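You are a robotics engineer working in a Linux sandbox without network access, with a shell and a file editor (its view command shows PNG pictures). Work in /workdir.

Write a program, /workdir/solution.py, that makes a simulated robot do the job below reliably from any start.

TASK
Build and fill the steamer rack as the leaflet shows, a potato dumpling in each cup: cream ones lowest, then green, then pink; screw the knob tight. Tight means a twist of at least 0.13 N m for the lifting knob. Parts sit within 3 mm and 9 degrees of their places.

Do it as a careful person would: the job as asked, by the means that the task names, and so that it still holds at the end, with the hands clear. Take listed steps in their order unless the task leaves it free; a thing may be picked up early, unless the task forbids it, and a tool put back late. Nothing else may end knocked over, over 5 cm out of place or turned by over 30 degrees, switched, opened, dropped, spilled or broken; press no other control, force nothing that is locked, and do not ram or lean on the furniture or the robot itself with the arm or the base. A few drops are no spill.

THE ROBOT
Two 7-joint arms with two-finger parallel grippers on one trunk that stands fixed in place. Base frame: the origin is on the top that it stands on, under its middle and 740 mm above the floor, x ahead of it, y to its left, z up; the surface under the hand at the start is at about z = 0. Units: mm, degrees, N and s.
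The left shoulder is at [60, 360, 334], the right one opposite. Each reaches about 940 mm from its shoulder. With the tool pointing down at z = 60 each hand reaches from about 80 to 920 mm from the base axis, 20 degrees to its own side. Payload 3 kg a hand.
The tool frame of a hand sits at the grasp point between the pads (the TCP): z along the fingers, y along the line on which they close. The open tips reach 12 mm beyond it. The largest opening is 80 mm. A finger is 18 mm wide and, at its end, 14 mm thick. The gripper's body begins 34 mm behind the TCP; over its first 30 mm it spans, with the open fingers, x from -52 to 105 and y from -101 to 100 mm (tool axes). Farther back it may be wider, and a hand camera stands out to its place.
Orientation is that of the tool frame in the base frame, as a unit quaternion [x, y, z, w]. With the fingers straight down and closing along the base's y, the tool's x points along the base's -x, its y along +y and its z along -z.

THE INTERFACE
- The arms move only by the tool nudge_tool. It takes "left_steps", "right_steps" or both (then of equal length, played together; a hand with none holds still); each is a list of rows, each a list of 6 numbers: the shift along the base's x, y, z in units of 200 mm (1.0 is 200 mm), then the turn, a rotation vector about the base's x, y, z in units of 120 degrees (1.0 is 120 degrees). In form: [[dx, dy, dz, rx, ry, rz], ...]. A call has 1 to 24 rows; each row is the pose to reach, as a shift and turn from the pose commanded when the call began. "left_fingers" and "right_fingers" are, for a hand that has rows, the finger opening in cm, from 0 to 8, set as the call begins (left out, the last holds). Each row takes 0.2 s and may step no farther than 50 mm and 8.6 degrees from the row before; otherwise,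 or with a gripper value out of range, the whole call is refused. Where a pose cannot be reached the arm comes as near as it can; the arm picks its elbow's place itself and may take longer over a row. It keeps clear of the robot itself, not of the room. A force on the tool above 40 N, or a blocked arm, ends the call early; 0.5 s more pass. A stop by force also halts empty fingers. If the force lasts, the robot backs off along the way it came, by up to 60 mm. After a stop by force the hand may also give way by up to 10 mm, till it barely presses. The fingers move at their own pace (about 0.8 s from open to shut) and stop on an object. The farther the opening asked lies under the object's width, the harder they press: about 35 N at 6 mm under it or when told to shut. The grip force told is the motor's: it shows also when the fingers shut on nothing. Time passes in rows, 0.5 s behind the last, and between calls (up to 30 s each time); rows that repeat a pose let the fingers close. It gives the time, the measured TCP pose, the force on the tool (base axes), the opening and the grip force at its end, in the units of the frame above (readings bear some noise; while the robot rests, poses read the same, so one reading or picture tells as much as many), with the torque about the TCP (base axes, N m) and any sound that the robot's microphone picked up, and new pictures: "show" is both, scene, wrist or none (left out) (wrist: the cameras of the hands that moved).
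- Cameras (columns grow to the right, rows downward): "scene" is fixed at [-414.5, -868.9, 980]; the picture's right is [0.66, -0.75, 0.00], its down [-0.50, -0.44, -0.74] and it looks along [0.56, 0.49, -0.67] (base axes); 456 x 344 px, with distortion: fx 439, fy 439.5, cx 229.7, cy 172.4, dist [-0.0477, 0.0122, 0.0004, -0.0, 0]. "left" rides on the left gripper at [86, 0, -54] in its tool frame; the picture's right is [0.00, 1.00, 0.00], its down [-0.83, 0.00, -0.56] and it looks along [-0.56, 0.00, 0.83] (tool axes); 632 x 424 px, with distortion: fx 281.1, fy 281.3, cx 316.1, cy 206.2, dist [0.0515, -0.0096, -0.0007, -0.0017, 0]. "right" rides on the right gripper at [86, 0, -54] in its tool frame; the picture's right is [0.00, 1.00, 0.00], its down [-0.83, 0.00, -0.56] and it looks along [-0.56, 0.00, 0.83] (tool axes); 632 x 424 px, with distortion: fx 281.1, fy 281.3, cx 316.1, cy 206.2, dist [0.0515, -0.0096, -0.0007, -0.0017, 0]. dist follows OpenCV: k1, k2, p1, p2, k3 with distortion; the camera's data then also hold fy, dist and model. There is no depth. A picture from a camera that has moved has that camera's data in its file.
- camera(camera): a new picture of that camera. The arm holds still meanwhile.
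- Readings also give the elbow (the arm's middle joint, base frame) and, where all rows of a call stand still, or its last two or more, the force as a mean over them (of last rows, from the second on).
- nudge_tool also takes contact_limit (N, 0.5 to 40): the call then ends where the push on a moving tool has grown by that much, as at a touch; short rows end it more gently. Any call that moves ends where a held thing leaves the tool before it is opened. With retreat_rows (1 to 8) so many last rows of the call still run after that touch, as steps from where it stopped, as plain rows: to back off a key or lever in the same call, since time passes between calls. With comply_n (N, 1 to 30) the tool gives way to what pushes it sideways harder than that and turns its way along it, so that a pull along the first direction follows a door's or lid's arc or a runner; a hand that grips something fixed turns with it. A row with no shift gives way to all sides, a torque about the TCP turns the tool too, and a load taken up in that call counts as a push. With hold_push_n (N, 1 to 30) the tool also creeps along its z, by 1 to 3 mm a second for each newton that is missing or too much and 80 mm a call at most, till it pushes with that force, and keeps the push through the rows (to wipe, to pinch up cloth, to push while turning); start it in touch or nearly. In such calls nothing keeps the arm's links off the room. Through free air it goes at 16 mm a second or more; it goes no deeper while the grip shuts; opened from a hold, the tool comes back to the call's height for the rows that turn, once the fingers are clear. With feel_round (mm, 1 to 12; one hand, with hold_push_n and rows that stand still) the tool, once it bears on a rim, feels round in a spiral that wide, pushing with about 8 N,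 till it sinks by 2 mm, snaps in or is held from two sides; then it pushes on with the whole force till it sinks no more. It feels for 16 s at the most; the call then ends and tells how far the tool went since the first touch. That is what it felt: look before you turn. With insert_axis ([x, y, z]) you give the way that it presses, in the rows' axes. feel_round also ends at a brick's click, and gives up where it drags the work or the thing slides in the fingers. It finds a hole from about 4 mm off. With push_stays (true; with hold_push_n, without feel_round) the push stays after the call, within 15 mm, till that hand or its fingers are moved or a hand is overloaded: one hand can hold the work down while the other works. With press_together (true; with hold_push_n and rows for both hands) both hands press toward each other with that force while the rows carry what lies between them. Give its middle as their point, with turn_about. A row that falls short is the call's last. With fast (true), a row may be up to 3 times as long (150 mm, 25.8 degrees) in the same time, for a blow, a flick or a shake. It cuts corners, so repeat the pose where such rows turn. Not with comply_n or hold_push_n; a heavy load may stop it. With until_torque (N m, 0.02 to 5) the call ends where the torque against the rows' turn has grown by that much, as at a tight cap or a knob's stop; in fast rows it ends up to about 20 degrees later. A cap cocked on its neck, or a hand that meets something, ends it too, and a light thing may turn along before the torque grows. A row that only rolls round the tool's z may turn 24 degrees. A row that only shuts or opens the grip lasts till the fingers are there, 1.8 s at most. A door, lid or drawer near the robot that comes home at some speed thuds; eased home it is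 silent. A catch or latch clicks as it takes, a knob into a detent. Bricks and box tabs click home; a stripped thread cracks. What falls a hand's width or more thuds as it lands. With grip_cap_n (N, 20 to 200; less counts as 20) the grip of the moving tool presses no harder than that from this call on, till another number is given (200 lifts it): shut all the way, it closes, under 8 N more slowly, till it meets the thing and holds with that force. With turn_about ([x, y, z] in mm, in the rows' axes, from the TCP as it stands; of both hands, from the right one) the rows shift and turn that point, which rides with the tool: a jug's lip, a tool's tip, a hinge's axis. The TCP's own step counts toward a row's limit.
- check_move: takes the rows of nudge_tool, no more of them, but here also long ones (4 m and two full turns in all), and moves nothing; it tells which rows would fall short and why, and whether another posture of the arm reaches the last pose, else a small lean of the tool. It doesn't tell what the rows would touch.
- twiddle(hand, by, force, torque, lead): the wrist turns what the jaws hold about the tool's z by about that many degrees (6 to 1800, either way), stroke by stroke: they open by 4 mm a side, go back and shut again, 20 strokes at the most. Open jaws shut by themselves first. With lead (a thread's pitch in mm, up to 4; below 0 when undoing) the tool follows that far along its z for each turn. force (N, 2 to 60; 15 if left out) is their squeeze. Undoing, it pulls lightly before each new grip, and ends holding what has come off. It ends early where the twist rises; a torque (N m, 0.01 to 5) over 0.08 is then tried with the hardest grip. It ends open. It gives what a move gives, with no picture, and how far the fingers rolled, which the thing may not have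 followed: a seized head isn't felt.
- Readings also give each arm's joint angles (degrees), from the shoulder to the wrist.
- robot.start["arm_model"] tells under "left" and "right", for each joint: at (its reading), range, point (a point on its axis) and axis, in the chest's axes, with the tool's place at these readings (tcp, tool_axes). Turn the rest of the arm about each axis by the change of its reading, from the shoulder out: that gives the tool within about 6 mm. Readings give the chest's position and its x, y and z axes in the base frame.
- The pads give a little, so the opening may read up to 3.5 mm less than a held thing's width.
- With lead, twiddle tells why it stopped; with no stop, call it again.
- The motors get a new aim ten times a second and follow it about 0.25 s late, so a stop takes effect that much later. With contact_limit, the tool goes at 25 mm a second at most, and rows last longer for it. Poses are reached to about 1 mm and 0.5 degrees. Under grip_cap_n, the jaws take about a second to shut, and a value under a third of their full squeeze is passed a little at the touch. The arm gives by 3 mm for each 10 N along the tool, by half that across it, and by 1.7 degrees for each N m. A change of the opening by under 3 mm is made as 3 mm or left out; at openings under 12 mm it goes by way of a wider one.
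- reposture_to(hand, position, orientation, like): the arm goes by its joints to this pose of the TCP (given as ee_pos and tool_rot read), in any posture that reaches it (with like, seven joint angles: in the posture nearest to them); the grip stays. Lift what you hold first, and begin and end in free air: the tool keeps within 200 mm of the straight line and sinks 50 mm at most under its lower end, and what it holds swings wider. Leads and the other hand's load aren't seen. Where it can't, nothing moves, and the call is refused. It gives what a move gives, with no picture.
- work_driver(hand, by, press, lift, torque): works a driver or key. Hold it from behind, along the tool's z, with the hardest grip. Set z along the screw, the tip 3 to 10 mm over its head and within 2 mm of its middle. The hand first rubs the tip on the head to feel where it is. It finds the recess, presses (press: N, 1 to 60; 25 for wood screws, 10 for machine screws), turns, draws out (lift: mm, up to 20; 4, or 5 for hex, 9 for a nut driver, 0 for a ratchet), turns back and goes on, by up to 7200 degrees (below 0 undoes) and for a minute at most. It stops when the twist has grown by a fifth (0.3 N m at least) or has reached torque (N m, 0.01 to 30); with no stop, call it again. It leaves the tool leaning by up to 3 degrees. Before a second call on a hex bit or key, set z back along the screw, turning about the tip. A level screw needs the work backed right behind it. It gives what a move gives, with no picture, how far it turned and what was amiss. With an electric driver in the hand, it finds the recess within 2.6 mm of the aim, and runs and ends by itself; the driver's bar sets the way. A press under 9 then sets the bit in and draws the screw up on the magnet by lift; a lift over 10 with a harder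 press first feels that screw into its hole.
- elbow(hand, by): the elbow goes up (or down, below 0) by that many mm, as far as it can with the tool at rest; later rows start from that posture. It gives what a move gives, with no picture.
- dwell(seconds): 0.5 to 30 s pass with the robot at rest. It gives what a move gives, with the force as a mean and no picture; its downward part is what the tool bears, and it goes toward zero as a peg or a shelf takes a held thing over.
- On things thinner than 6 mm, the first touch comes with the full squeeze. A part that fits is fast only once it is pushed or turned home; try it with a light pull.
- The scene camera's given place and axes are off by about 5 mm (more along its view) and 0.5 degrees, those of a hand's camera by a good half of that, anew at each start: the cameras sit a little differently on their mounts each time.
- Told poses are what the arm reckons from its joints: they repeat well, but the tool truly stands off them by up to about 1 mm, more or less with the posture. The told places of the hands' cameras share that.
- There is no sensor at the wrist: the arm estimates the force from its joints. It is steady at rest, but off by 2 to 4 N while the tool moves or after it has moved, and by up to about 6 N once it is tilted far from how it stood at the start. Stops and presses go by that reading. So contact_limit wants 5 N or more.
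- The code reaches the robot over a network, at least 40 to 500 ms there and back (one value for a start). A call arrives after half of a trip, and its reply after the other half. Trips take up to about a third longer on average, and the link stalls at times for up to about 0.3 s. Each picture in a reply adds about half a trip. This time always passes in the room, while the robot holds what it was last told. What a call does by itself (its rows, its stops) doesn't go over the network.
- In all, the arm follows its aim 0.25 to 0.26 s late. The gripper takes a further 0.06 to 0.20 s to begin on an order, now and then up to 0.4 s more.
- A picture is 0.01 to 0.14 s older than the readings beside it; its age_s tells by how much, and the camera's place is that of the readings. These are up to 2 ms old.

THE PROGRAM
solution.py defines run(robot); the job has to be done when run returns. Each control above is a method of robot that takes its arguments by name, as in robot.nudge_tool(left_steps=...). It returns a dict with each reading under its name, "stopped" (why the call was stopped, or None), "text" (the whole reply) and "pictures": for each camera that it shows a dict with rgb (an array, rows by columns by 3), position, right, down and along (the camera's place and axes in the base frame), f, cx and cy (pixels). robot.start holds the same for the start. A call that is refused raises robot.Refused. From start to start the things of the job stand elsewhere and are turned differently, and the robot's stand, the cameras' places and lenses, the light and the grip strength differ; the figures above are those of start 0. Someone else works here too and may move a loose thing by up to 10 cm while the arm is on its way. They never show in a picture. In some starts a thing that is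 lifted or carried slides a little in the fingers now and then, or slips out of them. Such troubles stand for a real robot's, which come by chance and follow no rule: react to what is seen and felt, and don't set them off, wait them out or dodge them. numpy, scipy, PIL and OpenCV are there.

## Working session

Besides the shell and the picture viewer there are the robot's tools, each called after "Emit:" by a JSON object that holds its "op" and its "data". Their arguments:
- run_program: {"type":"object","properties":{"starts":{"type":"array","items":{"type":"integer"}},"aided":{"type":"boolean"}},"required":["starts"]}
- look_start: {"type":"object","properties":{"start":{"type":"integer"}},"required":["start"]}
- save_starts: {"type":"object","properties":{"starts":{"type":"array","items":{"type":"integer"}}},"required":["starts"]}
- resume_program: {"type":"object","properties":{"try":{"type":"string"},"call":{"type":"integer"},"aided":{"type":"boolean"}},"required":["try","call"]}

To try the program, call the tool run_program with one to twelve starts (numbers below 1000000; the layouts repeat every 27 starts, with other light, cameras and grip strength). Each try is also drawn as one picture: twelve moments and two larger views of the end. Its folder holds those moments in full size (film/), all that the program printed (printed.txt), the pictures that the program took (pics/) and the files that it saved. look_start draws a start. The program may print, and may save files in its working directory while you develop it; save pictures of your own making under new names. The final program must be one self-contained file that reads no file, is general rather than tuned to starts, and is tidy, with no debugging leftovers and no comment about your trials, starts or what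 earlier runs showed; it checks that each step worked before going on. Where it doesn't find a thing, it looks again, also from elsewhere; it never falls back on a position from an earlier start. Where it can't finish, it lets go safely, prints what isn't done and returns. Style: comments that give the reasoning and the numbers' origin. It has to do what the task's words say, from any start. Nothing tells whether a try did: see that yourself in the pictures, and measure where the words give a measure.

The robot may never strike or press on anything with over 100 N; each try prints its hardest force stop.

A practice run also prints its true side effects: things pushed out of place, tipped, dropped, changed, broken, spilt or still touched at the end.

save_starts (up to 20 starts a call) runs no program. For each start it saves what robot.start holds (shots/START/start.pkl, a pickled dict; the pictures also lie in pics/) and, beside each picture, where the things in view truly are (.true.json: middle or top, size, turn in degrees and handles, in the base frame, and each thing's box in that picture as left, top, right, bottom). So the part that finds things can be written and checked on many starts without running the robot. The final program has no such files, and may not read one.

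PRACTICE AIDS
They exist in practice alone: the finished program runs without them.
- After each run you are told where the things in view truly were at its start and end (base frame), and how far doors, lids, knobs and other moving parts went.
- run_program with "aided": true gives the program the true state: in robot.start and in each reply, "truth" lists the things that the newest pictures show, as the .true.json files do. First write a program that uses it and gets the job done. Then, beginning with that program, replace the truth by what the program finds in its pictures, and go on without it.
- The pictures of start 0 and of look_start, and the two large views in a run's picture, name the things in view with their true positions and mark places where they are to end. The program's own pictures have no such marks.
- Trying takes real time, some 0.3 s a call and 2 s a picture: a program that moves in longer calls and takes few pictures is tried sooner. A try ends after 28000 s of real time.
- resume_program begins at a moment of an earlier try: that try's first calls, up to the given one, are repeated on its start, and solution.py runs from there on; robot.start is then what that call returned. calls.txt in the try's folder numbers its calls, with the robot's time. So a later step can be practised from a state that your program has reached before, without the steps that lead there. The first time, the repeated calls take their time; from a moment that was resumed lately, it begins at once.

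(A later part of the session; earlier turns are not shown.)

```bash
cd /workdir && sed -n 1,520p src/70_job.py
```

```text
# ---------------------------------------------------------------- the job

# For each part: the opening to come down with, the widths that tell a good grip, and grips as
# pitch, height of the TCP and how far it stays short of the part's axis. The heights put the
# pads' lower corners just above the plate, or as low as the hand's body allows.
GRIPS = {"tray": (34, (22, 27), [(-45, 22.0, 3.0)]),
         "tube": (40, (19, 31), [(-45, 22.0, 4.0), (-38, 23.0, 5.0), (-55, 24.0, 5.5)]),
         "lid": (40, (22, 27), [(-35, 19.5, 0.0), (-25, 19.0, -2.0)]),
         "knob": (52, (25, 38), [(0, 21.0, 0.0)])}
# Grips that are no good at the post, but serve to bring a part out of a tight corner.
SPARE_GRIPS = {"tray": [(-35, 21.5, 2.0), (0, 26.5, 0.0)], "lid": [(0, 16.5, 0.0), (15, 18.5, 0.0)]}
# Within these pitches the fingers are the hand's lowest part; so it can tip a thing by 87 degrees.
LOW_PITCHES = np.array([-52, -40, -25, -10, 5, 20, 35])
DUMPLING_PITCHES = (-50, -45, -40, -35, -25, -15, 14, 22)
# A dumpling is 38 to 40 mm wide and pushes back with 0.8 N for each mm; 7 N dent it. Fingers
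# that close on it overshoot, so they are set in free air and slid down over its round sides.
# The widest opening that presses with twice its weight is the one to carry it with.
DUMPLING_PINCHES, DUMPLING_OPEN, DUMPLING_SQUEEZE = (2.8, 3.8, 4.8), 46, 0.75
# A dumpling has to sit within 3 mm; its place is measured to about half of one.
WELL_PLACED = 2.2
# From this height of the TCP, all that hangs from the hand passes over the post.
OVER_POST = 225.0
# The twist asked for, call by call: well over the 0.13 N m, as the arm only estimates it.
# The filled rack stands that by its weight; should it turn along, less is asked.
TWISTS, LAST_TWIST = (0.3, 0.3, 0.3, 0.25, 0.2), 0.35
# Sweeps over the table, as x, yaw and pitch; the later ones look behind what hid a thing,
# and to the far side, where it may have rolled.
SWEEPS = ((390, 0, -38), (440, 15, -25), (300, -25, -45), (650, 10, -15))


def opening_for(kind):
    return DUMPLING_OPEN if kind in COLOURS else GRIPS[kind][0]


def dumpling_in_hand(pitch):
    """A dumpling's middle in the tool's frame: near the pads' lowest corner, since the
    fingers have to stay above the cup's rim."""
    return np.array([np.clip(pitch / 6, -4.5, 4.5), 0, 7.5])


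def finger_depth(pitch):
    """How far the fingers reach below the TCP."""
    return 12 * np.cos(np.radians(pitch)) + 9 * abs(np.sin(np.radians(pitch)))


def righting(kind, axis):
    """For a thing with this axis in the tool's frame: the least tilt with which it can be
    set down, and the pitch for that. Only the knob and the big parts have a right way up."""
    pitches = np.arange(LOW_PITCHES[0], LOW_PITCHES[-1] + 1)
    rises = np.cos(np.radians(pitches)) * -axis[2] - np.sin(np.radians(pitches)) * axis[0]
    rises = abs(rises) if kind in ("tube", *COLOURS) else rises
    return np.degrees(np.arccos(min(rises.max(), 1))), pitches[rises.argmax()]


class Job:
    def __init__(self, robot):
        self.robot = robot
        self.hand, self.left = Hand(robot, "right"), Hand(robot, "left")
        self.table = self.leaflet = None
        # The loose things, the board under the dumplings, and places where a close look found nothing.
        self.things, self.board, self.mirages = [], [], []
        self.rack = Rack()
        # The held part, the pose in which it was taken, and whether it is round the post.
        self.hold, self.taken_at, self.threaded = None, None, False
        # The opening with which the fingers came down, and for which there is room.
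        self.wide = self.hand.opening
        self.goal, self.shunned = None, []
        self.ready, self.troubles, self.retakes, self.rack_in_doubt = False, 0, 0, False

    def room(self, without=(), growth=0.0, rims=True):
        """The obstacles as they are, or as they will be once the rack has grown by so much.
        The cups' rims are left out for poses that are laid out just above them."""
        rack = self.rack
        columns = [c for thing in self.things if thing not in without for c in thing.columns()]
        if rack.post is not None:
            columns += rack.columns(rims)
            if growth:
                columns.append([*rack.post[:2], TRAY_R, rack.seat + growth])
            if self.rack_in_doubt:
                # Someone may have moved it by 100 mm.
                columns.append([*rack.post[:2], TRAY_R + 100, POST_TOP])
        return Room(columns + self.board, self.leaflet, self.shunned)

    def travel(self, goal, onward=0.0):
        self.goal = lifted(goal, -onward)
        self.hand.travel(goal, self.room(), self.hold.points() if self.hold else NO_LOAD, onward)

    def is_stray(self, thing):
        """Whether a small thing has fallen over, or rests on more than the table, the board
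        or a cup that is meant for it."""
        supports = [0, BOARD_TOP] + [self.rack.floor + DOT_Z] * (thing.kind == self.rack.colour)
        return thing.kind in PROFILES and not (thing.upright and np.isclose(thing.at[2], supports).any())

    def loose(self, kind):
        found = [thing for thing in self.things if thing.kind == kind and not self.is_stray(thing)]
        if not found:
            raise Trouble(f"no loose {name_of(kind)} is in sight")
        return found

    def doubt(self, at):
        return sum(apart(at, mirage) < 25 for mirage in self.mirages)

    def unseen(self, kind):
        return self.rack.lacks(kind) - sum(thing.kind == kind for thing in self.things)

    def open_to(self, opening):
        self.wide = opening
        if abs(self.hand.opening - opening) > 3:
            self.hand.fingers(opening)

    def let_go(self):
        self.open_to(self.wide)
        self.hold, self.threaded = None, False

    # ------------------------------------------------------------ looking

    def survey(self):
        """Looks over the table from above the post's and the leaflet's reach, and again
        from elsewhere while something is missing."""
        hand, views = self.hand, []
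        if hand.pose[2] < 250 and self.rack.post is None:
            hand.go(lifted(hand.pose, 250 - hand.pose[2]))
        for x, yaw, pitch in np.roll(SWEEPS, -(max(self.troubles - 1, 0) % 3), axis=0):
            for y in [-430, -130, 170] if hand.pose[1] < -130 else [170, -130, -430]:
                look = hand.aimed_at([x, y, 0], 425, yaw, pitch)
                if best_of(look[None], self.room(), HAND_BODY, 0)[1] > 2:
                    self.travel(look)
                    views.append(hand.look())
            if self.table is None:
                self.table = table_tint(views[1])
            if self.take_stock(views):
                return views
        self.add_lumps(views, -np.inf)
        return views

    def take_stock(self, views):
        """Notes the loose things; tells whether all that are still needed were seen."""
        table, rack = self.table, self.rack
        if not self.ready:
            self.leaflet = find_leaflet(views, table) or self.leaflet
        discs = {"tray": (TRAY_R, PLATE), "lid": (LID_R, PLATE), "foot": (FOOT_R, FOOT_RIM)}
        seen = []
        for view in views:
            found = find_discs(view, table, discs)
            found += [("tube", at) for at in find_tubes(view, *below_camera(view, TUBE_H))]
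            found = [Thing(kind, at_height(at, 0)) for kind, at in found]
            found += [Thing(*dumpling) for dumpling in find_dumplings(view, table)]
            seen += [(view.eye, thing) for thing in found if self.doubt(thing.at) < 2]
        # Of several sightings of one thing, the steepest is the truest; a hub may pass for a tube.
        seen.sort(key=lambda sighting: (sighting[1].kind == "tube", apart(sighting[0], sighting[1].at)))
        if not self.ready:
            rack.post = next((thing.at for _, thing in seen if thing.kind == "foot"), rack.post)
        if rack.post is None:
            raise Trouble("the foot is not in sight")
        # What seems to lie behind the leaflet or the rack is printed or sits on them.
        paper, steel = Room([], self.leaflet), Room(rack.columns()[2:], None)
        known, self.things = self.things, [thing for thing in self.things if thing.on_tray]
        for eye, thing in seen:
            sight = np.linspace(thing.at + 15 * UP, eye, 40)
            # One too many that lies close to another thing is that thing's reflection.
            spacing = 20 if self.unseen(thing.kind) > 0 else 45
            if (thing.kind != "foot" and paper.gap(thing.at[None], 1)[0] > 0
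                    and steel.gap(sight, 1).min() > -3 and apart(thing.at, rack.post) > FOOT_R
                    and all(apart(thing.at, other.at) > spacing for other in self.things)):
                self.things.append(thing)
                old = next((old for old in known if old.kind == thing.kind and old.upright
                            and apart(old.at, thing.at) < 12), None)
                if old:
                    thing.yaw, thing.shifted = old.yaw, old.shifted
                elif self.ready and thing.kind in PROFILES:
                    # Once the work has begun, a small thing in a new place may have fallen there.
                    thing.axis = None
        if not self.ready:
            self.board += [[*thing.at[:2], 52, BOARD_TOP] for thing in self.things
                           if thing.at[2] > 0 and all(apart(thing.at, c) > 20 for c in self.board)]
        self.add_lumps(views, 0.8)
        complete = self.leaflet is not None and all(self.unseen(kind) <= 0 for kind in SHAPES)
        # Where too few of a kind are seen, the hidden ones are taken to be where they were.
        for thing in known:
            if self.unseen(thing.kind) > 0 and all(apart(thing.at, t.at) > 20 for t in self.things):
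                self.things.append(thing)
        return complete

    def add_lumps(self, views, least):
        """The knob, and small things that have fallen over, show from afar only as patches.
        The clearest ones are taken for what is missing, till a close look tells better."""
        for kind in [kind for kind in PROFILES if self.unseen(kind) > 0]:
            known = Room([c for thing in [self.rack, *self.things] for c in thing.columns()], self.leaflet)
            lumps = [(score - 0.3 * self.doubt(at), at)
                     for score, at in find_lumps(views, self.table, known, kind)]
            lumps = sorted(lumps, key=lambda lump: -lump[0])[:self.unseen(kind)]
            say('   lumps', kind, least, *[x for lump in lumps for x in lump])
            self.things += [Thing(kind, at, axis=None) for score, at in lumps if score > least]

    def views_of(self, thing):
        """Up to three close views of a thing. The best ones are near, pass nothing on their
        way, leave the arm at ease, and differ by 45 degrees."""
        hand, middle, views = self.hand, thing.at + 16 * UP, []
        looks = np.vstack([poses_for(middle, hand.in_sight(distance), YAWS[::3], pitch)
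                           for distance, pitch in product((140, 200, 280), (-60, -34, -15, 0))])
        # From this height on, the hand misses a small thing that it does not know of.
        looks = looks[looks[:, 2] > 62]
        margins = margins_of(looks, self.room(), hand_points(hand.opening), 150)[0]
        looks, margins = looks[margins > 4], margins[margins > 4]
        sights, others = looks[:, :3] + axes_of(looks) @ hand.mount[:3] - middle, self.room([thing])
        ranges = np.linalg.norm(sights, axis=1)
        merits = np.array([others.gap(np.linspace(middle + sight / 6, middle + sight, 24), 15).min()
                           for sight in sights]) - ranges / 20 + 2 * np.minimum(margins, 10)
        for _ in range(min(len(looks), 8)):
            best = merits.argmax()
            angles = np.degrees(np.arccos(np.minimum(sights @ sights[best] / ranges / ranges[best], 1)))
            try:
                self.travel(looks[best])
            except NoWay:
                merits[abs(looks[:, 3] - looks[best, 3]) < 20] -= 20
                continue
            views.append(hand.look())
            if len(views) == 3:
                break
            merits -= np.maximum(45 - angles, 0)
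        return views

    def inspect(self, thing):
        """Finds out how a small thing lies; tells whether it is there."""
        guess, views = thing.at + 16 * UP, self.views_of(thing)
        middle, axis, clearness = fit_outline(views, thing.kind, guess) if views else (guess, UP, 0)
        say('   inspected', thing.kind, middle, middle - guess, tilt_of(axis), clearness, *[v.name for v in views])
        # Steel mirrors the table, so as little as a third of a tube may look grey.
        shares = [colour_share(view, self.table, middle, thing.kind) for view in views]
        if clearness < 2.2 or np.median(shares) < (0.2 if thing.kind == "tube" else 0.6):
            self.things.remove(thing)
            self.mirages.append(thing.at)
            return False
        # The fit is good to 10 degrees and 1.5 mm; what has fallen over rests at 30 degrees or more.
        axis = -axis if axis[2] < 0 and thing.kind != "knob" else axis
        thing.axis = UP if tilt_of(axis) < 20 else axis
        thing.at = thing.at + middle - thing.middle
        for support in (0, BOARD_TOP, self.rack.floor + DOT_Z):
            if abs(thing.at[2] - support) < 3:
                thing.at = at_height(thing.at, support)
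        return True

    def calibrate(self):
        """The camera sits some millimetres off its told place; the post allows half of one."""
        hand, views, fits = self.hand, [], []
        tray = max(self.loose("tray"), key=lambda thing: thing.at[0])
        for yaw, pitch in ((-10, -34), (60, -10), (125, -34)):
            self.travel(hand.aimed_at(tray.at, 190, yaw, pitch))
            views.append(hand.look())
            fits.append(fit_tray(views[-1], tray.at, np.eye(3), 36))
            if fits[-1] is None:
                raise Trouble("the tray's perforations were not found")
        mount, slack = calibrate(views, fits, hand.mount)
        if slack > 0.6:
            raise Trouble("the views of the tray do not agree")
        hand.mount = mount

    def best_look(self, poses):
        look, margin = best_of(poses, self.room(), hand_points(self.hand.opening), 0, 20)
        if margin < 1:
            raise Trouble("there is no place to look from")
        return look

    def eye_at(self, point, pitch, distance=0.0):
        """The best pose with the camera at this point, or aimed at it from a distance."""
        return self.best_look(poses_for(point, self.hand.in_sight(distance), YAWS, pitch))

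    def find_post(self):
        """Measures the post's top from three sides; from straight above it hardly shows."""
        hand, rack = self.hand, self.rack
        for _ in range(2):
            middle = self.eye_at(at_height(rack.post, max(272, rack.seat + 116)), -25)
            views = []
            for way in (-100, 0, 100):
                self.travel(middle + np.r_[27 * heading(middle[3] + way), 0, 0, 0])
                views.append(hand.look())
            post = fit_post(views, rack.post, rack.seat)
            if post and apart(post[0], rack.post) < 4:
                say('   post', post[0] - rack.post, wrap(post[1] - rack.yaw, 90))
                return rack.move_to(*post)
            say('   POST?', post)
            rack.post = self.find_rack(self.look_down_on_rack())
        # Little of it shows above the last tube. The rim will do till the stud is seen in a hole.
        if not rack.parts:
            raise Trouble("the post was not found")

    def find_rack(self, view):
        """The middle of the rack's uppermost rim, in a view from above it."""
        found = [at for _, at in find_discs(view, self.table, self.rack.rims, 0.45)
                 if apart(at, self.rack.post) < 130]
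        if not found:
            raise Trouble("the rack is not where it was")
        return at_height(found[0], 0)

    def look_down_on_rack(self):
        """A view from straight above the rack, which is followed if it has been moved."""
        rack = self.rack
        for _ in range(3):
            self.travel(self.eye_at(at_height(rack.post, 400), -32))
            view = self.hand.look()
            middle = self.find_rack(view)
            if apart(middle, rack.post) < 6:
                return view
            rack.post = middle
        raise Trouble("the rack does not keep still")

    # ------------------------------------------------------------ the foot

    def stand_rack(self, shut_in=()):
        """Takes the rack by the top of its post to a free spot where it stands well, and
        away from the things that it shuts in."""
        hand, rack = self.hand, self.rack
        others = Room([c for thing in self.things for c in thing.columns()] + self.board, self.leaflet)
        spots = [at_height(SHOULDER, 0) + out * heading(way)
                 for out in range(345, 410, 10) for way in range(5, 50, 3)]

        def blocked(spot):
            return others.gap(np.linspace(rack.post, spot, 12)[1:], 150).min() < FOOT_R + 4

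        def merit(spot):
            free = min(others.gap(spot[None], 150)[0] - TRAY_R, 45)
            return (free + 3 * min(free - 8, 0) - 30 * blocked(spot) - apart(spot, rack.post) / 5
                    - abs(apart(spot, SHOULDER) - 370) / 4
                    + sum(min(apart(spot, thing.at), 190) for thing in shut_in))

        spot = max(spots, key=merit)
        turn = wrap(bearing(spot - SHOULDER) - rack.yaw, 90)
        height = max(POST_SHOULDER - 6, rack.seat + 13)
        # Near the shoulder only a leaning hand leaves the elbow enough room.
        for pitch in (0, -25, -45):
            grip, margin = best_of(poses_for(at_height(rack.post, height), TCP,
                                             rack.yaw + np.arange(-270, 271, 90), pitch),
                                   self.room(), HAND_BODY, 60, 8)
            if margin > 4:
                break
        say('   stand', rack.post, spot, turn, merit(spot), grip, margin)
        self.open_to(40)
        self.travel(lifted(grip, OVER_POST - height), OVER_POST - height)
        if apart(self.find_rack(hand.look()), rack.post) > 6:
            raise Trouble("the rack has been moved")
        hand.go(grip, stride=10, contact_limit=10)
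        hand.fingers(0)
        if not 8 < hand.opening < 12:
            raise Trouble("the fingers missed the post")
        # The arm gives by 3 to 5 mm under the rack's weight.
        over = 40 * blocked(spot)
        there = pose(at_height(spot, height + 10), grip[3] + turn, pitch)
        hand.go(lifted(hand.pose, 10), stride=3)
        hand.go(lifted(hand.pose, over), lifted(there, over), there, stride=8)
        rack.move_to(spot, rack.yaw + turn)
        hand.shift(np.outer([2, 4, 6, 8, 10, 10], -UP))
        self.let_go()
        self.find_post()

    # ------------------------------------------------------------ taking

    def plan_part(self, thing, grips, room=None):
        """The best of these grips on a part, and its margin."""
        plans = []
        for rank, (pitch, height, short) in enumerate(grips):
            # The pads' corners fit only into the gaps between a tray's cups.
            yaws = thing.yaw + np.arange(-270, 361, 90) if thing.kind == "tray" else YAWS
            held = axes_of(pose(UP, 0, pitch)).T @ [-short, 0, -height]
            grip, margin = best_of(poses_for(thing.at, held, yaws, pitch), room or self.room([thing]),
                                   hand_points(GRIPS[thing.kind][0]), 50)
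            plans.append((margin > 2, min(margin, 8) - rank, grip, margin))
        return max(plans, key=lambda plan: plan[:2])[2:]

    def plan_regrip(self, thing, room=None):
        """A grip that brings a thing out of a corner, and its margin. If it has fallen over,
        it is the grip after which the hand can tip it the most nearly upright."""
        kind, room = thing.kind, room or self.room([thing])
        if kind not in PROFILES:
            return self.plan_part(thing, GRIPS[kind][2] + SPARE_GRIPS[kind], room)
        yaws, groups = YAWS[::3] + wrap(bearing(thing.axis) - YAWS[0], 15), {}
        # The bite is how far the fingertips reach below the thing's middle.
        for pitch, bite in product(LOW_PITCHES, (8, 5.5, 3, -3)):
            grips = poses_for(thing.middle, dumpling_in_hand(pitch), yaws, pitch)
            grips[:, 2] = thing.middle[2] - bite + finger_depth(pitch)
            for grip, axis in zip(grips, thing.axis @ axes_of(grips)):
                # A rigid thing stays put only if the jaws close across its axis or on its ends.
                across, ends = abs(axis[1]) < 0.1, abs(axis[1]) > 0.98
                if bite > 0 if kind in COLOURS else ends or thing.upright or across and bite > 0:
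                    groups.setdefault((righting(kind, axis)[0] // 12, -bite), []).append(grip)
        plans = []
        for key in sorted(groups):
            plans.append(best_of(np.array(groups[key]), room, hand_points(opening_for(kind)), 50, 6))
            if plans[-1][1] > 3:
                break
        return max(plans, key=lambda plan: plan[1])

    def measure(self, view, thing):
        """Corrects a loose thing's place from a close look."""
        found = []
        if thing.kind == "tray":
            fit = fit_tray(view, thing.at, np.eye(3))
            found = [(fit.origin, fit.yaw)] if fit else []
        elif thing.kind == "lid":
            hole = fit_hole(view, thing.at + LID_TOP * UP)
            found = [hole] if hole else []
        elif thing.kind == "tube":
            top = fit_tube(view, thing.at + TUBE_H * UP)
            found = [] if top is None else [(top, 0.0)]
        elif thing.kind == "knob":
            # It has just been inspected; before a dark ground its neck does not show.
            neck = fit_neck(view, thing.at)
            found = [(thing.at if neck is None else neck, 0.0)]
        else:
            seen = find_dumplings(view, self.table, thing.at[2])
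            found = [(at, 0.0) for colour, at in seen if colour == thing.kind]
            # A neighbour that has been moved may be in the fingers' way.
            self.things += [Thing(colour, at, axis=None) for colour, at in seen
                            if 30 < apart(at, thing.at) < 75 and apart(at, self.rack.post) > TRAY_R
                            and all(apart(at, other.at) > 14 for other in self.things)]
        found = sorted(found, key=lambda place: apart(place[0], thing.at))
        if not found or apart(found[0][0], thing.at) > 30:
            self.things.remove(thing)
            raise Trouble(f"the {name_of(thing.kind)} is not where it was")
        say('   seen', thing.kind, found[0][0], found[0][0] - thing.at, found[0][1])
        # Only a tray's height is measured; it may have fallen onto something.
        raised = thing.kind == "tray" and found[0][0][2] > 2.5
        thing.at, thing.yaw = at_height(found[0][0], found[0][0][2] if raised else thing.at[2]), found[0][1]

    def hover(self, thing, plan):
        """Stands over the grip that `plan` chooses until a close look agrees with what was
        known of the thing; returns that grip."""
        name = name_of(thing.kind)
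        self.open_to(opening_for(thing.kind))
        for _ in range(4):
            grip, margin = plan()
            if margin < 1:
                raise Trouble(f"there is no room to take the {name}")
            self.travel(lifted(grip, 32), 32)
            at, yaw, known = thing.at, thing.yaw, len(self.things)
            self.measure(self.hand.look(), thing)
            turn = wrap(thing.yaw - yaw, 90) if thing.kind == "tray" else 0.0
            if apart(thing.at, at) < 5 and abs(turn) < 4 and len(self.things) == known:
                return pose(thing.at + spin(turn) @ (grip[:3] - at), grip[3] + turn, grip[4])
        raise Trouble(f"the {name} does not keep still")

    def take(self, thing, grip):
        """Takes a thing from above this grip and lifts it a little."""
        hand = self.hand
        self.things.remove(thing)
        try:
            (self.wedge if thing.kind in COLOURS else self.pinch)(thing, grip)
        except Trouble:
            self.mirages += [thing.at] * (thing.kind in PROFILES)
            raise
        say('   grip', grip, hand.pose[:3] - grip[:3], hand.opening, hand.grip)
        askew = hand.pose[2] - grip[2] if hand.pose[2] > grip[2] + 3 else 0
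        underside = thing.middle + askew * UP - thing.axis * SHAPES[thing.kind][-1][1] / 2
        self.hold = Hold(thing, hand.pose[:3], axes_of(hand.pose), underside, thing.axes)
        self.taken_at = hand.pose
        hand.go(lifted(hand.pose, 35), stride=10)
        if askew:
            raise Trouble(f"the {name_of(thing.kind)} did not lie flat")

    def line_up(self, grip, height=16):
        """Comes down till the fingertips are just above the thing, and evenly on its two sides."""
        self.hand.go(lifted(grip, height), stride=5, contact_limit=10)
        self.hand.centre(TCP, grip[:3] + height * UP, 0.6)

    def pinch(self, thing, grip):
        hand, (narrowest, widest) = self.hand, GRIPS[thing.kind][1]
        self.line_up(grip)
        # On a tray or lid that lies askew the fingers meet the plate early, yet beside the hub.
        early = hand.feel_down(hand.pose[2] - grip[2], 8) and hand.pose[2] > grip[2] + 3
        if early and thing.kind in PROFILES:
            raise Trouble(f"the fingers met something beside the {thing.kind}")
        hand.fingers(0)
        if not narrowest < hand.opening < widest:
            raise Trouble(f"the fingers missed the {thing.kind}")

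    def wedge(self, dumpling, grip):
        """Slides the fingers over a dumpling, slowly, since a jolt sets off the gripper's squeeze."""
        hand, height = self.hand, 16 if dumpling.upright else 22
        width = np.ptp(skin(dumpling.kind) @ dumpling.axes.T @ axes_of(grip)[:, 1])
        for pinch in DUMPLING_PINCHES:
            hand.fingers(round(width - pinch))
            self.line_up(grip, height)
            # The rubbing reads as a push of 10 N, and now and then of enough to end the call.
            for _ in range(3):
                if not hand.feel_down(hand.pose[2] - grip[2], 20, 0.7) or hand.pose[2] < grip[2] + 1:
                    break
            else:
                raise Trouble("the fingers met something beside the dumpling")
            if hand.steady_grip() > DUMPLING_SQUEEZE:
                return
            say('   loose', width - pinch, hand.opening, hand.grip)
            hand.fingers(DUMPLING_OPEN)
            hand.go(lifted(grip, height + 2), stride=6)
        raise Trouble("the fingers do not press on the dumpling")

    def take_part(self, kind):
        """Takes the part of this kind that the growing rack would be most in the way of."""
        grips = GRIPS[kind][2]

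        def rank(thing):
            now, later = (self.plan_part(thing, grips, self.room([thing], growth))[1]
                          for growth in (0, 2 * STOREY))
            return min(now, 3), -later - apart(thing.at, self.rack.post) / 50

        thing = max(self.loose(kind), key=rank)
        self.take(thing, self.hover(thing, lambda: self.plan_part(thing, grips)))
        self.check_hold(self.hand.look())

    def still_holds(self):
        """A dumpling is too soft to be felt; its colour has to show between the pads."""
        kind = self.hold.thing.kind
        if kind not in COLOURS:
            return self.hand.opening > 15
        return colour_share(self.hand.look(), self.table, self.hand.point(self.hold.middle), kind) > 0.6

    def check_hold(self, view):
        """Measures how the held thing sits in the fingers."""
        thing = self.hold.thing
        at, axes = expected = self.hold.seen_from(view)
        if thing.kind == "tray":
            fit = fit_tray(view, at, axes)
```

```bash
cd /workdir && sed -n 520,1023p src/70_job.py
```

```text
            fit = fit_tray(view, at, axes)
            at, axes = (fit.origin, fit.axes) if fit else (None, None)
        elif thing.kind in COLOURS:
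            rise = DUMPLING_H / 2 * axes[:, 2]
            middle = fit_dumpling(view, view.tints(self.table), at + rise, thing.kind)
            at = middle - rise if middle is not None and apart(middle - rise, at) < 6 else None
        elif thing.kind == "knob":
            # Before a dark ground its neck does not show; the opening tells that it is held.
            neck = fit_neck(view, at)
            at = neck if neck is not None else at if self.still_holds() else None
        elif thing.kind == "lid":
            top = LID_TOP * axes[:, 2]
            hole, yaw, clearness = fit_square([view], at + top, [(HOLE_HALF, (at + top)[2])], 2.4)
            say('   square', clearness)
            at = hole - top if clearness > 1.4 else None
            axes = spin(wrap(yaw - bearing(axes[:, 0]), 90)) @ axes
        else:
            top = TUBE_H * axes[:, 2]
            end, clearness = fit_rings(view, at + top, (TUBE_BORE, TUBE_R), 5)
            say('   rings', clearness)
            at = end - top if clearness > 1.5 else None
        if at is None:
            raise Trouble(f"the {name_of(thing.kind)} is not in the fingers as it was")
        say('   in hand', at - expected[0], np.degrees(Rotation.from_matrix(axes @ expected[1].T).as_rotvec()))
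        self.hold = Hold(thing, view.tcp, view.tool_axes, at, axes)

    # ------------------------------------------------------------ making room

    def gets_shut_in(self, thing):
        """Whether the next storey would shut in this tube, or the full rack this lid or knob."""
        if thing.shifted or thing.kind not in ("tube", "lid", "knob"):
            return False
        if thing.kind == "tube":
            return self.plan_regrip(thing, self.room([thing], STOREY))[1] <= 2
        full = self.room(self.things, LID_RIM - self.rack.seat)
        return self.plan_part(thing, GRIPS[thing.kind][2], full)[1] <= 4

    def awkward_thing(self):
        """The thing, if any, that has to be shifted before the next step."""
        kind = self.rack.next
        at_hand = [thing for thing in self.things if thing.kind == kind and not self.is_stray(thing)]
        for thing in self.things:
            # The lid covers the post, and so is the last chance to move the rack out of the way.
            pressing = kind == "lid" or thing.on_tray or thing.kind == kind and not at_hand
            if ((self.is_stray(thing) or kind in ("tray", "lid") and self.gets_shut_in(thing))
                    and (pressing or self.plan_regrip(thing)[1] > 2)):
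                return thing
        if kind in GRIPS and all(self.plan_part(thing, GRIPS[kind][2])[1] <= 2 for thing in at_hand):
            return self.easiest(self.loose(kind))
        return None

    def easiest(self, things):
        return max(things, key=lambda thing: self.plan_regrip(thing)[1])

    def free(self, thing):
        """Sets a thing aside; where it is shut in, first a neighbour or else the rack."""
        for other in sorted(self.things, key=lambda other: apart(other.at, thing.at)):
            if apart(other.at, thing.at) < SHAPES[other.kind][0][0] + 60 and self.plan_regrip(other)[1] > 1:
                return self.move_aside(other)
        if "lid" in self.rack.parts or apart(thing.at, self.rack.post) > 180:
            raise Trouble(f"there is no room to take the {name_of(thing.kind)}")
        return self.stand_rack([thing])

    def move_aside(self, thing):
        if thing.kind not in PROFILES:
            grip = self.hover(thing, lambda: self.plan_regrip(thing))
        else:
            grip, margin = self.plan_regrip(thing) if self.inspect(thing) else (None, 0)
            if margin < 1:
                raise Trouble(f"the {name_of(thing.kind)} does not lie as it did")
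            say('   regrip', thing.kind, thing.at, thing.axis, grip, margin)
            self.open_to(opening_for(thing.kind))
            self.travel(lifted(grip, 32), 32)
        self.take(thing, grip)
        self.set_aside()

    def free_place(self):
        """A pose that sets the held thing down as upright as can be, where it can be taken
        again also from beside the full rack; or None."""
        hold, kind, room = self.hold, self.hold.thing.kind, self.room(growth=LID_RIM - self.rack.seat)
        pitch, radius = righting(kind, hold.axes[:, 2])[1], SHAPES[kind][0][0]
        spots = np.array([at_height(SHOULDER, 0) + out * heading(way)
                          for out in range(380, 600, 30) for way in range(-20, 80, 5)])
        gaps = room.gap(spots + UP, radius + 80) - radius
        # The best have room round them, are easy to reach, and lie under the first sweep.
        costs = abs(apart(spots.T, SHOULDER) - 450) / 5 + np.maximum(spots[:, 0] - 520, 0) / 2 - gaps
        for k in np.argsort(costs)[:24]:
            places = poses_for(spots[k], hold.middle, YAWS, pitch)
            places[:, 2] = max(depth_below(hold.points(), pitch), finger_depth(pitch) + 1.5)
            place, margin = best_of(places, room, hand_points(self.wide), 50)
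            there = Thing(kind, spots[k], bearing(axes_of(place) @ hold.axes[:, 0]))
            if gaps[k] > 8 and margin > 2 and (
                    kind in COLOURS or self.plan_part(there, GRIPS[kind][2], room)[1] > 4):
                say('   aside', spots[k], gaps[k], place, margin)
                return place
        return None

    def set_aside(self):
        """Sets the held thing down in a free place, or else where it came from."""
        hand, hold, thing = self.hand, self.hold, self.hold.thing
        place = self.free_place()
        place, support = (self.taken_at, thing.at[2]) if place is None else (place, 0)
        self.travel(lifted(place, 35), 35)
        hand.feel_down(34.5, 8)
        thing.at, thing.shifted = at_height(hand.point(hold.middle), support), True
        if thing.kind in PROFILES:
            thing.axis = None
        else:
            thing.yaw = bearing((axes_of(hand.pose) @ hold.axes)[:, 0])
        self.things.append(thing)
        self.let_go()
        hand.go(lifted(hand.pose, 30), stride=8)

    # ------------------------------------------------------------ parts on the post

    def lowest_on_post(self, poses):
        """Of these poses with a part on its seat, the best one, raised as far as it takes
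        for the camera to stay above the post; the part slides down the rest by itself."""
        room = self.room()
        for rest in range(0, 60, 3):
            best, margin = best_of(lifted(poses, rest), room, HAND_BODY,
                                   POST_TOP + 8 - self.rack.seat - rest)
            if margin > 2:
                return best, rest
        raise Trouble("the hand has no room at the post")

    def thread(self, kind):
        """Sets the held part on the post and lowers it."""
        hand, rack = self.hand, self.rack
        yaws = np.arange(0, 360, 10.0) if kind == "tube" else rack.yaw + np.arange(4) * 90
        lowest, rest = self.lowest_on_post(self.hold.poses(at_height(rack.post, rack.seat), yaws))
        part_yaw = bearing((axes_of(lowest) @ self.hold.axes)[:, 0])
        say('   lowest', lowest, rest)

        def over(z):
            return self.hold.carry(at_height(rack.post, z), part_yaw, lowest[3])

        def underside():
            return hand.point(self.hold.at)[2]

        self.travel(over(POST_TOP + 8), POST_TOP + 8 - rack.seat - rest)
        self.check_hold(hand.look())
        hand.go(over(POST_TOP + 3), stride=5)
        hand.centre(self.hold.at, at_height(rack.post, POST_TOP + 3), 0.8)
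        if hand.feel_down(POST_TOP - POST_SHOULDER):
            raise Trouble(f"the {kind} met the stud")
        for _ in range(4):
            view = hand.look()
            self.check_hold(view)
            studs = find_studs(view, rack.post, 2.5)
            say('   stud', [s - rack.post for s in studs], hand.point(self.hold.at) - rack.post)
            if studs:
                rack.post = at_height(min(studs, key=lambda stud: apart(stud, rack.post)), 0)
            elif not self.troubles:
                raise Trouble("the stud does not show in the hole")
            hand.centre(self.hold.at, at_height(rack.post, POST_SHOULDER + 3), 0.35)
            # Small circles on the way down let the chamfer guide the part in.
            row = np.arange(1, 24)
            size = 1.4 * np.clip(np.minimum(row, 22 - row) / 2, 0, 1)
            self.threaded = True
            stopped = hand.shift(size[:, None] * heading(60.0 * row)
                                 - np.outer(np.minimum(row / 22, 1) * 9, UP), contact_limit=12)
            self.check_hold(hand.look())
            say('   wiggled', stopped, hand.point(self.hold.at) - rack.post, hand.force)
            if underside() < POST_SHOULDER - 3:
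                break
            self.threaded = False
            hand.go(over(POST_SHOULDER + 3), stride=2)
        else:
            raise Trouble(f"the {kind} catches on the post's shoulder")
        # The post keeps the part level, so from here on the hand only goes down.
        hand.shift(np.outer([1, 1, 1], at_height(rack.post - hand.point(self.hold.at), 0)))
        stopped = hand.follow([lifted(hand.pose, rack.seat + rest + 0.5 - underside())],
                              stride=5, contact_limit=10)
        say('   lowered', stopped, hand.point(self.hold.at) - rack.post, hand.force)

    def is_seated(self, kind):
        """Whether a part of this kind lies on the rack's seat."""
        hand, rack = self.hand, self.rack
        seat = at_height(rack.post, rack.seat)
        if kind == "tray":
            self.travel(self.eye_at(at_height(seat + 20 * heading(rack.yaw), 330), -30))
            fit = fit_tray(hand.look(), seat, spin(rack.yaw))
            if fit:
                say('   seated', fit.origin - seat, wrap(fit.yaw - rack.yaw, 90), fit.tilt)
            if not fit or np.linalg.norm(fit.origin - seat) > 2.5 or fit.tilt > 4:
                return False
            rack.twist, rack.filled = wrap(fit.yaw - rack.yaw, 90), set()
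            return True
        if kind == "knob":
            return self.look_at_knob() is not None
        looks = [hand.aimed_at(seat, 290 - rack.seat / 2, way, 0)
                 for way in rack.yaw + np.arange(-180, 271, 90)]
        self.travel(self.best_look(np.array(looks)))
        view = hand.look()
        if kind == "tube":
            return tube_shows(view, seat + TUBE_H * UP)
        rim, clearness = fit_rings(view, seat + PLATE * UP, (LID_R,), 3)
        say('   lid', rim - seat, clearness)
        return clearness > 1.4 and np.linalg.norm(rim - seat - PLATE * UP) < 4

    def add_part(self, kind):
        if kind != "tube":
            self.find_post()
        self.take_part(kind)
        self.thread(kind)
        self.let_go()
        if not self.is_seated(kind):
            raise Trouble(f"the {kind} is not on its seat")
        self.rack.parts.append(kind)

    # ------------------------------------------------------------ dumplings

    def plan_dumpling(self, colour):
        """The next cup, its dumpling, and the poses to take it and to set it down, which are
        None if there are none.

        A dumpling stays upright if both poses have the same pitch. The cups on the robot's
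        side and the dumplings near its shoulder allow few pitches, so all are matched up."""
        rack, dumplings = self.rack, self.loose(colour)
        # One that lies astray on the tray is in the way, and so goes first.
        dumplings = [d for d in dumplings if d.on_tray][:1] or dumplings
        room = self.room(dumplings if len(dumplings) == 1 else (), rims=False)
        grips = {(dumpling, pitch): self.plan_grip(dumpling, pitch)
                 for dumpling in dumplings for pitch in DUMPLING_PITCHES}
        cups, plans = sorted(set(range(4)) - rack.filled), {}
        cups = [cup for cup in cups if apart(rack.cups()[cup], dumplings[0].at) < 10] or cups
        for cup in cups:
            places = {pitch: best_of(self.at_cup(rack.cups()[cup], dumpling_in_hand(pitch), YAWS, pitch),
                                     room, hand_points(DUMPLING_OPEN), OVER_POST - rack.floor - 20)
                      for pitch in DUMPLING_PITCHES}
            for dumpling in dumplings:
                options = [(min(here, there, 7) + (here + there) / 20 - abs(lean - pitch) / 4
                            - abs(pitch + 25) / 60 - abs(place[3] - grip[3]) / 300, grip, place)
                           for lean, (place, there) in places.items()
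                           for (other, pitch), (grip, here) in grips.items()
                           if other is dumpling and min(here, there) > 1 and abs(lean - pitch) < 30]
                plans[cup, dumpling] = max(options, key=lambda o: o[0], default=(-50, None, None))
        count = min(len(cups), len(dumplings))
        matches = [list(zip(order, chosen)) for order in permutations(cups, count)
                   for chosen in combinations(dumplings, count)]
        match = max(matches, key=lambda pairs: sum(-np.exp(-plans[pair][0] / 3) for pair in pairs))
        # The easiest goes first: that makes room round the others.
        cup, dumpling = max(match, key=lambda pair: plans[pair][0])
        say('   margins', np.array([plans[p][0] for p in match]))
        return cup, dumpling, *plans[cup, dumpling][1:]

    def plan_grip(self, dumpling, pitch):
        poses = poses_for(dumpling.at + DUMPLING_H / 2 * UP, dumpling_in_hand(pitch), YAWS, pitch)
        if dumpling.on_tray:
            poses = self.at_cup(dumpling.at, dumpling_in_hand(pitch), YAWS, pitch)
        room = self.room([dumpling], rims=not dumpling.on_tray)
        return best_of(poses, room, hand_points(DUMPLING_OPEN), 50)

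    def find_cup(self, view, cup):
        """The cup's middle as seen from here; a turn of the hand shifts it by a mm or two."""
        rack = self.rack
        for centre in cup_centres(find_dots(view, at_height(rack.post, rack.floor), np.eye(3))):
            if apart(centre, rack.cups()[cup]) < 5:
                say('   dots', centre - rack.cups()[cup])
                return at_height(centre, rack.floor)
        say('   NO DOTS')
        if apart(self.find_rack(view), rack.post) > 5:
            raise Trouble("the rack has been moved")
        return rack.cups()[cup]

    def at_cup(self, middle, held, yaws, pitch):
        """Poses with this point of the tool's frame over a cup's middle and the fingertips
        just above its rim; a dumpling falls the last 3 mm."""
        poses = poses_for(middle, held, yaws, pitch)
        poses[:, 2] = self.rack.floor + CUP_TOP + finger_depth(pitch) + 1.2
        return poses

    def count_cups(self, view):
        """Notes the cups that are empty again, and the dumplings on the top tray that are
        not known to sit well."""
        rack = self.rack
        floors = dict(enumerate(rack.cups() + DOT_Z * UP))
        taken = {cup for cup, at in floors.items()
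                 if colour_share(view, self.table, at + DUMPLING_H / 2 * UP, rack.colour) > 0.6}
        rack.filled &= taken
        astray = [floors[cup] for cup in taken - rack.filled]
        astray += [at for colour, at in find_dumplings(view, self.table, rack.floor + DOT_Z)
                   if colour == rack.colour and apart(at, rack.post) < TRAY_R
                   and all(apart(at, floors[cup]) > 25 for cup in taken)]
        say('   cups', taken, rack.filled, astray)
        self.things = [thing for thing in self.things if not thing.on_tray]
        self.things += [Thing(rack.colour, at, axis=UP if self.doubt(at) else None) for at in astray]

    def set_in_cup(self, cup, place):
        """Brings the held dumpling to its cup; returns where it came to rest and how far off."""
        hand, rack, colour = self.hand, self.rack, self.hold.thing.kind
        self.travel(lifted(place, OVER_POST - place[2]), OVER_POST - place[2])
        view = hand.look()
        self.check_hold(view)
        middle = self.find_cup(view, cup)
        hand.go(lifted(place, 30), stride=20)
        hand.raise_elbow()
        # With cup and dumpling in one close picture, the camera's errors cancel.
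        view = hand.look()
        self.check_hold(view)
        middle = fit_cup(view, middle, rack.yaw + rack.twist)
        place = self.at_cup(middle, self.hold.middle, [place[3]], place[4])[0]
        hand.go(lifted(place, 11), stride=7)
        hand.centre(TCP, place[:3] + 7 * UP, 0.5)
        hand.shift(np.outer([0.3, 0.6, 0.9, 1, 1, 1], (place[2] - hand.pose[2]) * UP))
        self.let_go()
        hand.go(lifted(hand.pose, 40), stride=15)
        view = hand.look()
        at = fit_dumpling(view, view.tints(self.table), middle + (DOT_Z + DUMPLING_H / 2) * UP, colour)
        say('   placed', None if at is None else spin(place[3]).T @ (at - middle))
        if at is None:
            raise Trouble("the dumpling is not in its cup")
        return at - DUMPLING_H / 2 * UP, apart(at, middle)

    def add_dumpling(self, colour):
        rack = self.rack
        cup, dumpling, grip, place = self.plan_dumpling(colour)
        say('   plan', cup, dumpling.at, grip, place)
        if grip is None:
            return self.free(dumpling) if rack.stands_well(1) else self.stand_rack()
        grip = self.hover(dumpling, lambda: self.plan_grip(dumpling, grip[4]))
        miss = apart(dumpling.at, rack.cups()[cup])
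        if miss < WELL_PLACED:
            self.things.remove(dumpling)
        else:
            self.take(dumpling, grip)
            self.check_hold(self.hand.look())
            dumpling.at, miss = self.set_in_cup(cup, place)
        if miss > WELL_PLACED + 0.3 * self.retakes:
            # It stays a loose thing, and so is taken up and set down once more.
            self.retakes += 1
            return self.things.append(dumpling)
        self.retakes = 0
        rack.filled.add(cup)
        if len(rack.filled) == 4:
            self.count_cups(self.look_down_on_rack())
            if len(rack.filled) < 4:
                raise Trouble("a cup is empty again")

    # ------------------------------------------------------------ the knob

    def look_at_knob(self):
        """The knob's gap, seen from 30 degrees above the level so that its head hides nothing."""
        self.travel(self.eye_at(at_height(self.rack.post, POST_SHOULDER), 26, 170))
        return knob_gap(self.hand.look(), self.rack.post)

    def add_knob(self):
        """Sets the knob on the stud, which enters it by 7 mm before the thread begins."""
        hand, rack = self.hand, self.rack
        self.take_part("knob")
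        above = at_height(rack.post, POST_TOP + 8)
        self.travel(best_of(self.hold.poses(above, np.arange(0, 360, 10.0)), self.room(),
                            HAND_BODY, 20)[0], 16)
        hand.centre(self.hold.at, above - 5 * UP, 0.4)
        if not hand.feel_down(14):
            raise Trouble("the knob did not meet the stud")
        say('   knob', hand.point(self.hold.at) - rack.post)
        if hand.point(self.hold.at)[2] > POST_TOP - 5:
            hand.nudge([hand.pose] * 3, hold_push_n=6, feel_round=4)
            say('   felt', hand.point(self.hold.at) - rack.post)
        if hand.point(self.hold.at)[2] > POST_TOP - 5:
            raise Trouble("the knob does not go over the stud")
        self.let_go()
        rack.parts.append("knob")

    def tighten(self):
        """Screws the knob down, with the hand's axis on the post's so as not to drag the rack."""
        hand, rack = self.hand, self.rack
        gap = self.look_at_knob()
        if gap is None:
            rack.parts.remove("knob")
            raise Trouble("the knob is not on the stud")
        yaw = bearing(rack.post - SHOULDER) + 30
        self.open_to(GRIPS["knob"][0])
        self.travel(pose(at_height(rack.post, POST_TOP + KNOB_H + 20), yaw, 0), 40)
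        for twist in TWISTS:
            middle, _ = fit_rings(hand.look(), at_height(rack.post, LID_RIM), (LID_R,), 12)
            say('   lid', middle - rack.post, _)
            if apart(middle, rack.post) > 5:
                raise Trouble("the rack has been moved")
            rack.post = at_height(middle, 0)
            grip = at_height(middle, KNOB_SEAT + max(gap, 0) + 20)
            hand.go(pose(grip, yaw, 0), stride=12, contact_limit=10)
            hand.centre(TCP, grip, 0.4)
            reply = hand.note(self.robot.twiddle(hand=hand.side, by=1000, force=20, torque=twist,
                                                 lead=THREAD_PITCH))
            say('   twiddled', hand.pose - np.r_[rack.post, 0, 0, 0], reply["stopped"], reply["fingers rolled"], reply["strokes"])
            gap -= reply["fingers rolled"] / 360 * THREAD_PITCH
            stop = reply["stopped"] or ""
            if stop:
                break
        if "twist" in stop and gap < 1.5:
            reply = hand.note(self.robot.twiddle(hand=hand.side, by=20, force=20, torque=LAST_TWIST))
            say('   last', reply["stopped"], reply["fingers rolled"], reply["strokes"])
        gap = self.look_at_knob()
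        if "twist" not in stop or gap is None or gap > 1.5:
            raise Trouble("the knob has not come tight on its seat")
        rack.tight = True

    # ------------------------------------------------------------ the whole

    def prepare(self):
        # The left hand starts over the work; it is not needed and waits out of the way.
        self.left.go(pose([380, 480, 500], 0, 0))
        views = self.survey()
        self.calibrate()
        for view in views:
            view.remount(self.hand.mount)
        self.take_stock(views)
        self.find_post()
        self.ready = True

    def step(self):
        rack, kind = self.rack, self.rack.next
        self.hand.unwind(self.room())
        for thing in [t for t in self.things if t.axis is None or t.kind == kind == "knob"]:
            # What stays missing may lie under something, and come to light later.
            if not self.inspect(thing) and self.unseen(thing.kind) > 0 and self.doubt(thing.at) < 2:
                raise Trouble(f"the {name_of(thing.kind)} is not where it seemed to be")
        # Once begun, the rack is moved only if it stands far off or the work does not get on.
        leeway = 1.5 if rack.parts and self.troubles < 2 else 1
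        if kind in ("tray", "tube", *COLOURS) and not rack.stands_well(leeway):
            self.stand_rack()
        elif awkward := self.awkward_thing():
            self.free(awkward)
        elif kind in COLOURS:
            self.add_dumpling(kind)
        elif kind == "knob":
            self.add_knob()
        elif kind == "twist":
            self.tighten()
        else:
            self.add_part(kind)

    def free_hand(self):
        """Sets down what the hand still holds; a part that is round the post would jam
        if pulled, and is left to slide down."""
        if self.hold and not self.threaded and self.still_holds():
            self.set_aside()
        self.let_go()

    def recover(self):
        """Frees the hand and looks at everything anew."""
        rack = self.rack
        self.shunned += [] if self.goal is None else [self.goal]
        self.hand.unfold(self.room())
        self.rack_in_doubt = True
        self.free_hand()
        view = self.look_down_on_rack()
        self.rack_in_doubt = False
        if "knob" not in rack.parts:
            self.find_post()
        if rack.parts and "lid" not in rack.parts:
            self.count_cups(view)
        # A part that left the fingers over the post may have found its seat all the same.
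        if rack.next in STACK and self.is_seated(rack.next):
            rack.parts.append(rack.next)
        self.survey()

    def work(self):
        """Does step after step, 22 if all goes well; gives up after twelve troubles with one."""
        setbacks = []
        for _ in range(100):
            stage = len(self.rack.parts), len(self.rack.filled)
            if self.rack.next is None or setbacks.count(stage) >= 12:
                return
            try:
                if not self.ready:
                    self.prepare()
                elif self.troubles:
                    self.recover()
                self.goal = None
                mark(self)
                if self.rack.next:
                    self.step()
                self.troubles = 0
            except (Trouble, self.robot.Refused) as trouble:
                print("Looking again:", trouble)
                mark(self)
                self.troubles += 1
                setbacks.append(stage)

    def withdraw(self):
        hand = self.hand
        try:
            self.free_hand()
            if self.rack.post is not None:
                self.travel(self.eye_at(at_height(self.rack.post, 420), -20))
        except (Trouble, self.robot.Refused):
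            # What is still held is lowered till it rests on something.
            for _ in range(10 if self.hold else 0):
                if hand.shift(np.outer(range(1, 21), -2 * UP), contact_limit=6):
                    break
            self.let_go()
            hand.follow([lifted(hand.pose, 100)])


def run(robot):
    job = Job(robot)
    job.work()
    job.withdraw()
    if job.rack.next:
        print("Not done: the leaflet's steps from the", name_of(job.rack.next), "on.")
```

Emit:
{"op": "resume_program", "data": {"try": "043_start111", "call": 801, "aided": true}}

```text
start 111: the program ran to its end; ended at 1214 s after 46 calls; force stops 0; side effects: none; picture: runs/050_start111/film.png
truly, at the start (base frame, mm): steamer foot middle [379.0, -217.0, 94.0], turned -109.0 degrees; plain dumpling middle [255.0, -604.0, 25.0], turned -72.0 degrees; plain dumpling middle [392.0, -561.0, 25.0], turned -72.0 degrees; plain dumpling middle [324.0, -583.0, 25.0], turned -72.0 degrees; plain dumpling middle [214.0, -475.0, 25.0], turned -72.0 degrees; spinach dumpling middle [372.0, -496.0, 25.0], turned -72.0 degrees; spinach dumpling middle [330.0, -366.0, 25.0], turned -72.0 degrees; spinach dumpling middle [235.0, -540.0, 25.0], turned -72.0 degrees; spinach dumpling middle [303.0, -518.0, 25.0], turned -72.0 degrees; steamer tray middle [463.0, -27.0, 9.0], turned -95.0 degrees; beet dumpling middle [282.0, -453.0, 25.0], turned -72.0 degrees; beet dumpling middle [351.0, -431.0, 25.0], turned -72.0 degrees; beet dumpling middle [193.0, -410.0, 25.0], turned -72.0 degrees; beet dumpling middle [262.0, -388.0, 25.0], turned -72.0 degrees; steamer tray middle [243.0, 205.0, 9.0], turned -88.0 degrees; spacer tube middle [243.0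, -264.0, 14.0], turned -109.0 degrees
truly, at the end (base frame, mm): steamer foot middle [379.0, -205.0, 94.0], turned -64.0 degrees; plain dumpling middle [366.0, -254.0, 42.0], turned -114.0 degrees; steamer tray middle [379.0, -205.0, 79.0], turned -152.0 degrees; spinach dumpling middle [365.0, -250.0, 88.0], turned -97.0 degrees; steamer tray middle [379.0, -205.0, 33.0], turned -154.0 degrees; beet dumpling middle [334.0, -189.0, 133.0], turned 48.0 degrees; beet dumpling middle [364.0, -250.0, 134.0], turned -120.0 degrees; beet dumpling middle [423.0, -221.0, 134.0], turned -65.0 degrees; steamer tray middle [379.0, -206.0, 125.0], turned -64.0 degrees; drip cover middle [379.0, -206.0, 169.0], turned -155.0 degrees; lifting knob middle [379.0, -205.0, 196.0], turned 82.0 degrees; steamer leaflet middle [713.0, -262.0, 133.0], turned -91.0 degrees; dumpling board middle [293.0, -485.0, 5.0], turned -72.0 degrees
```

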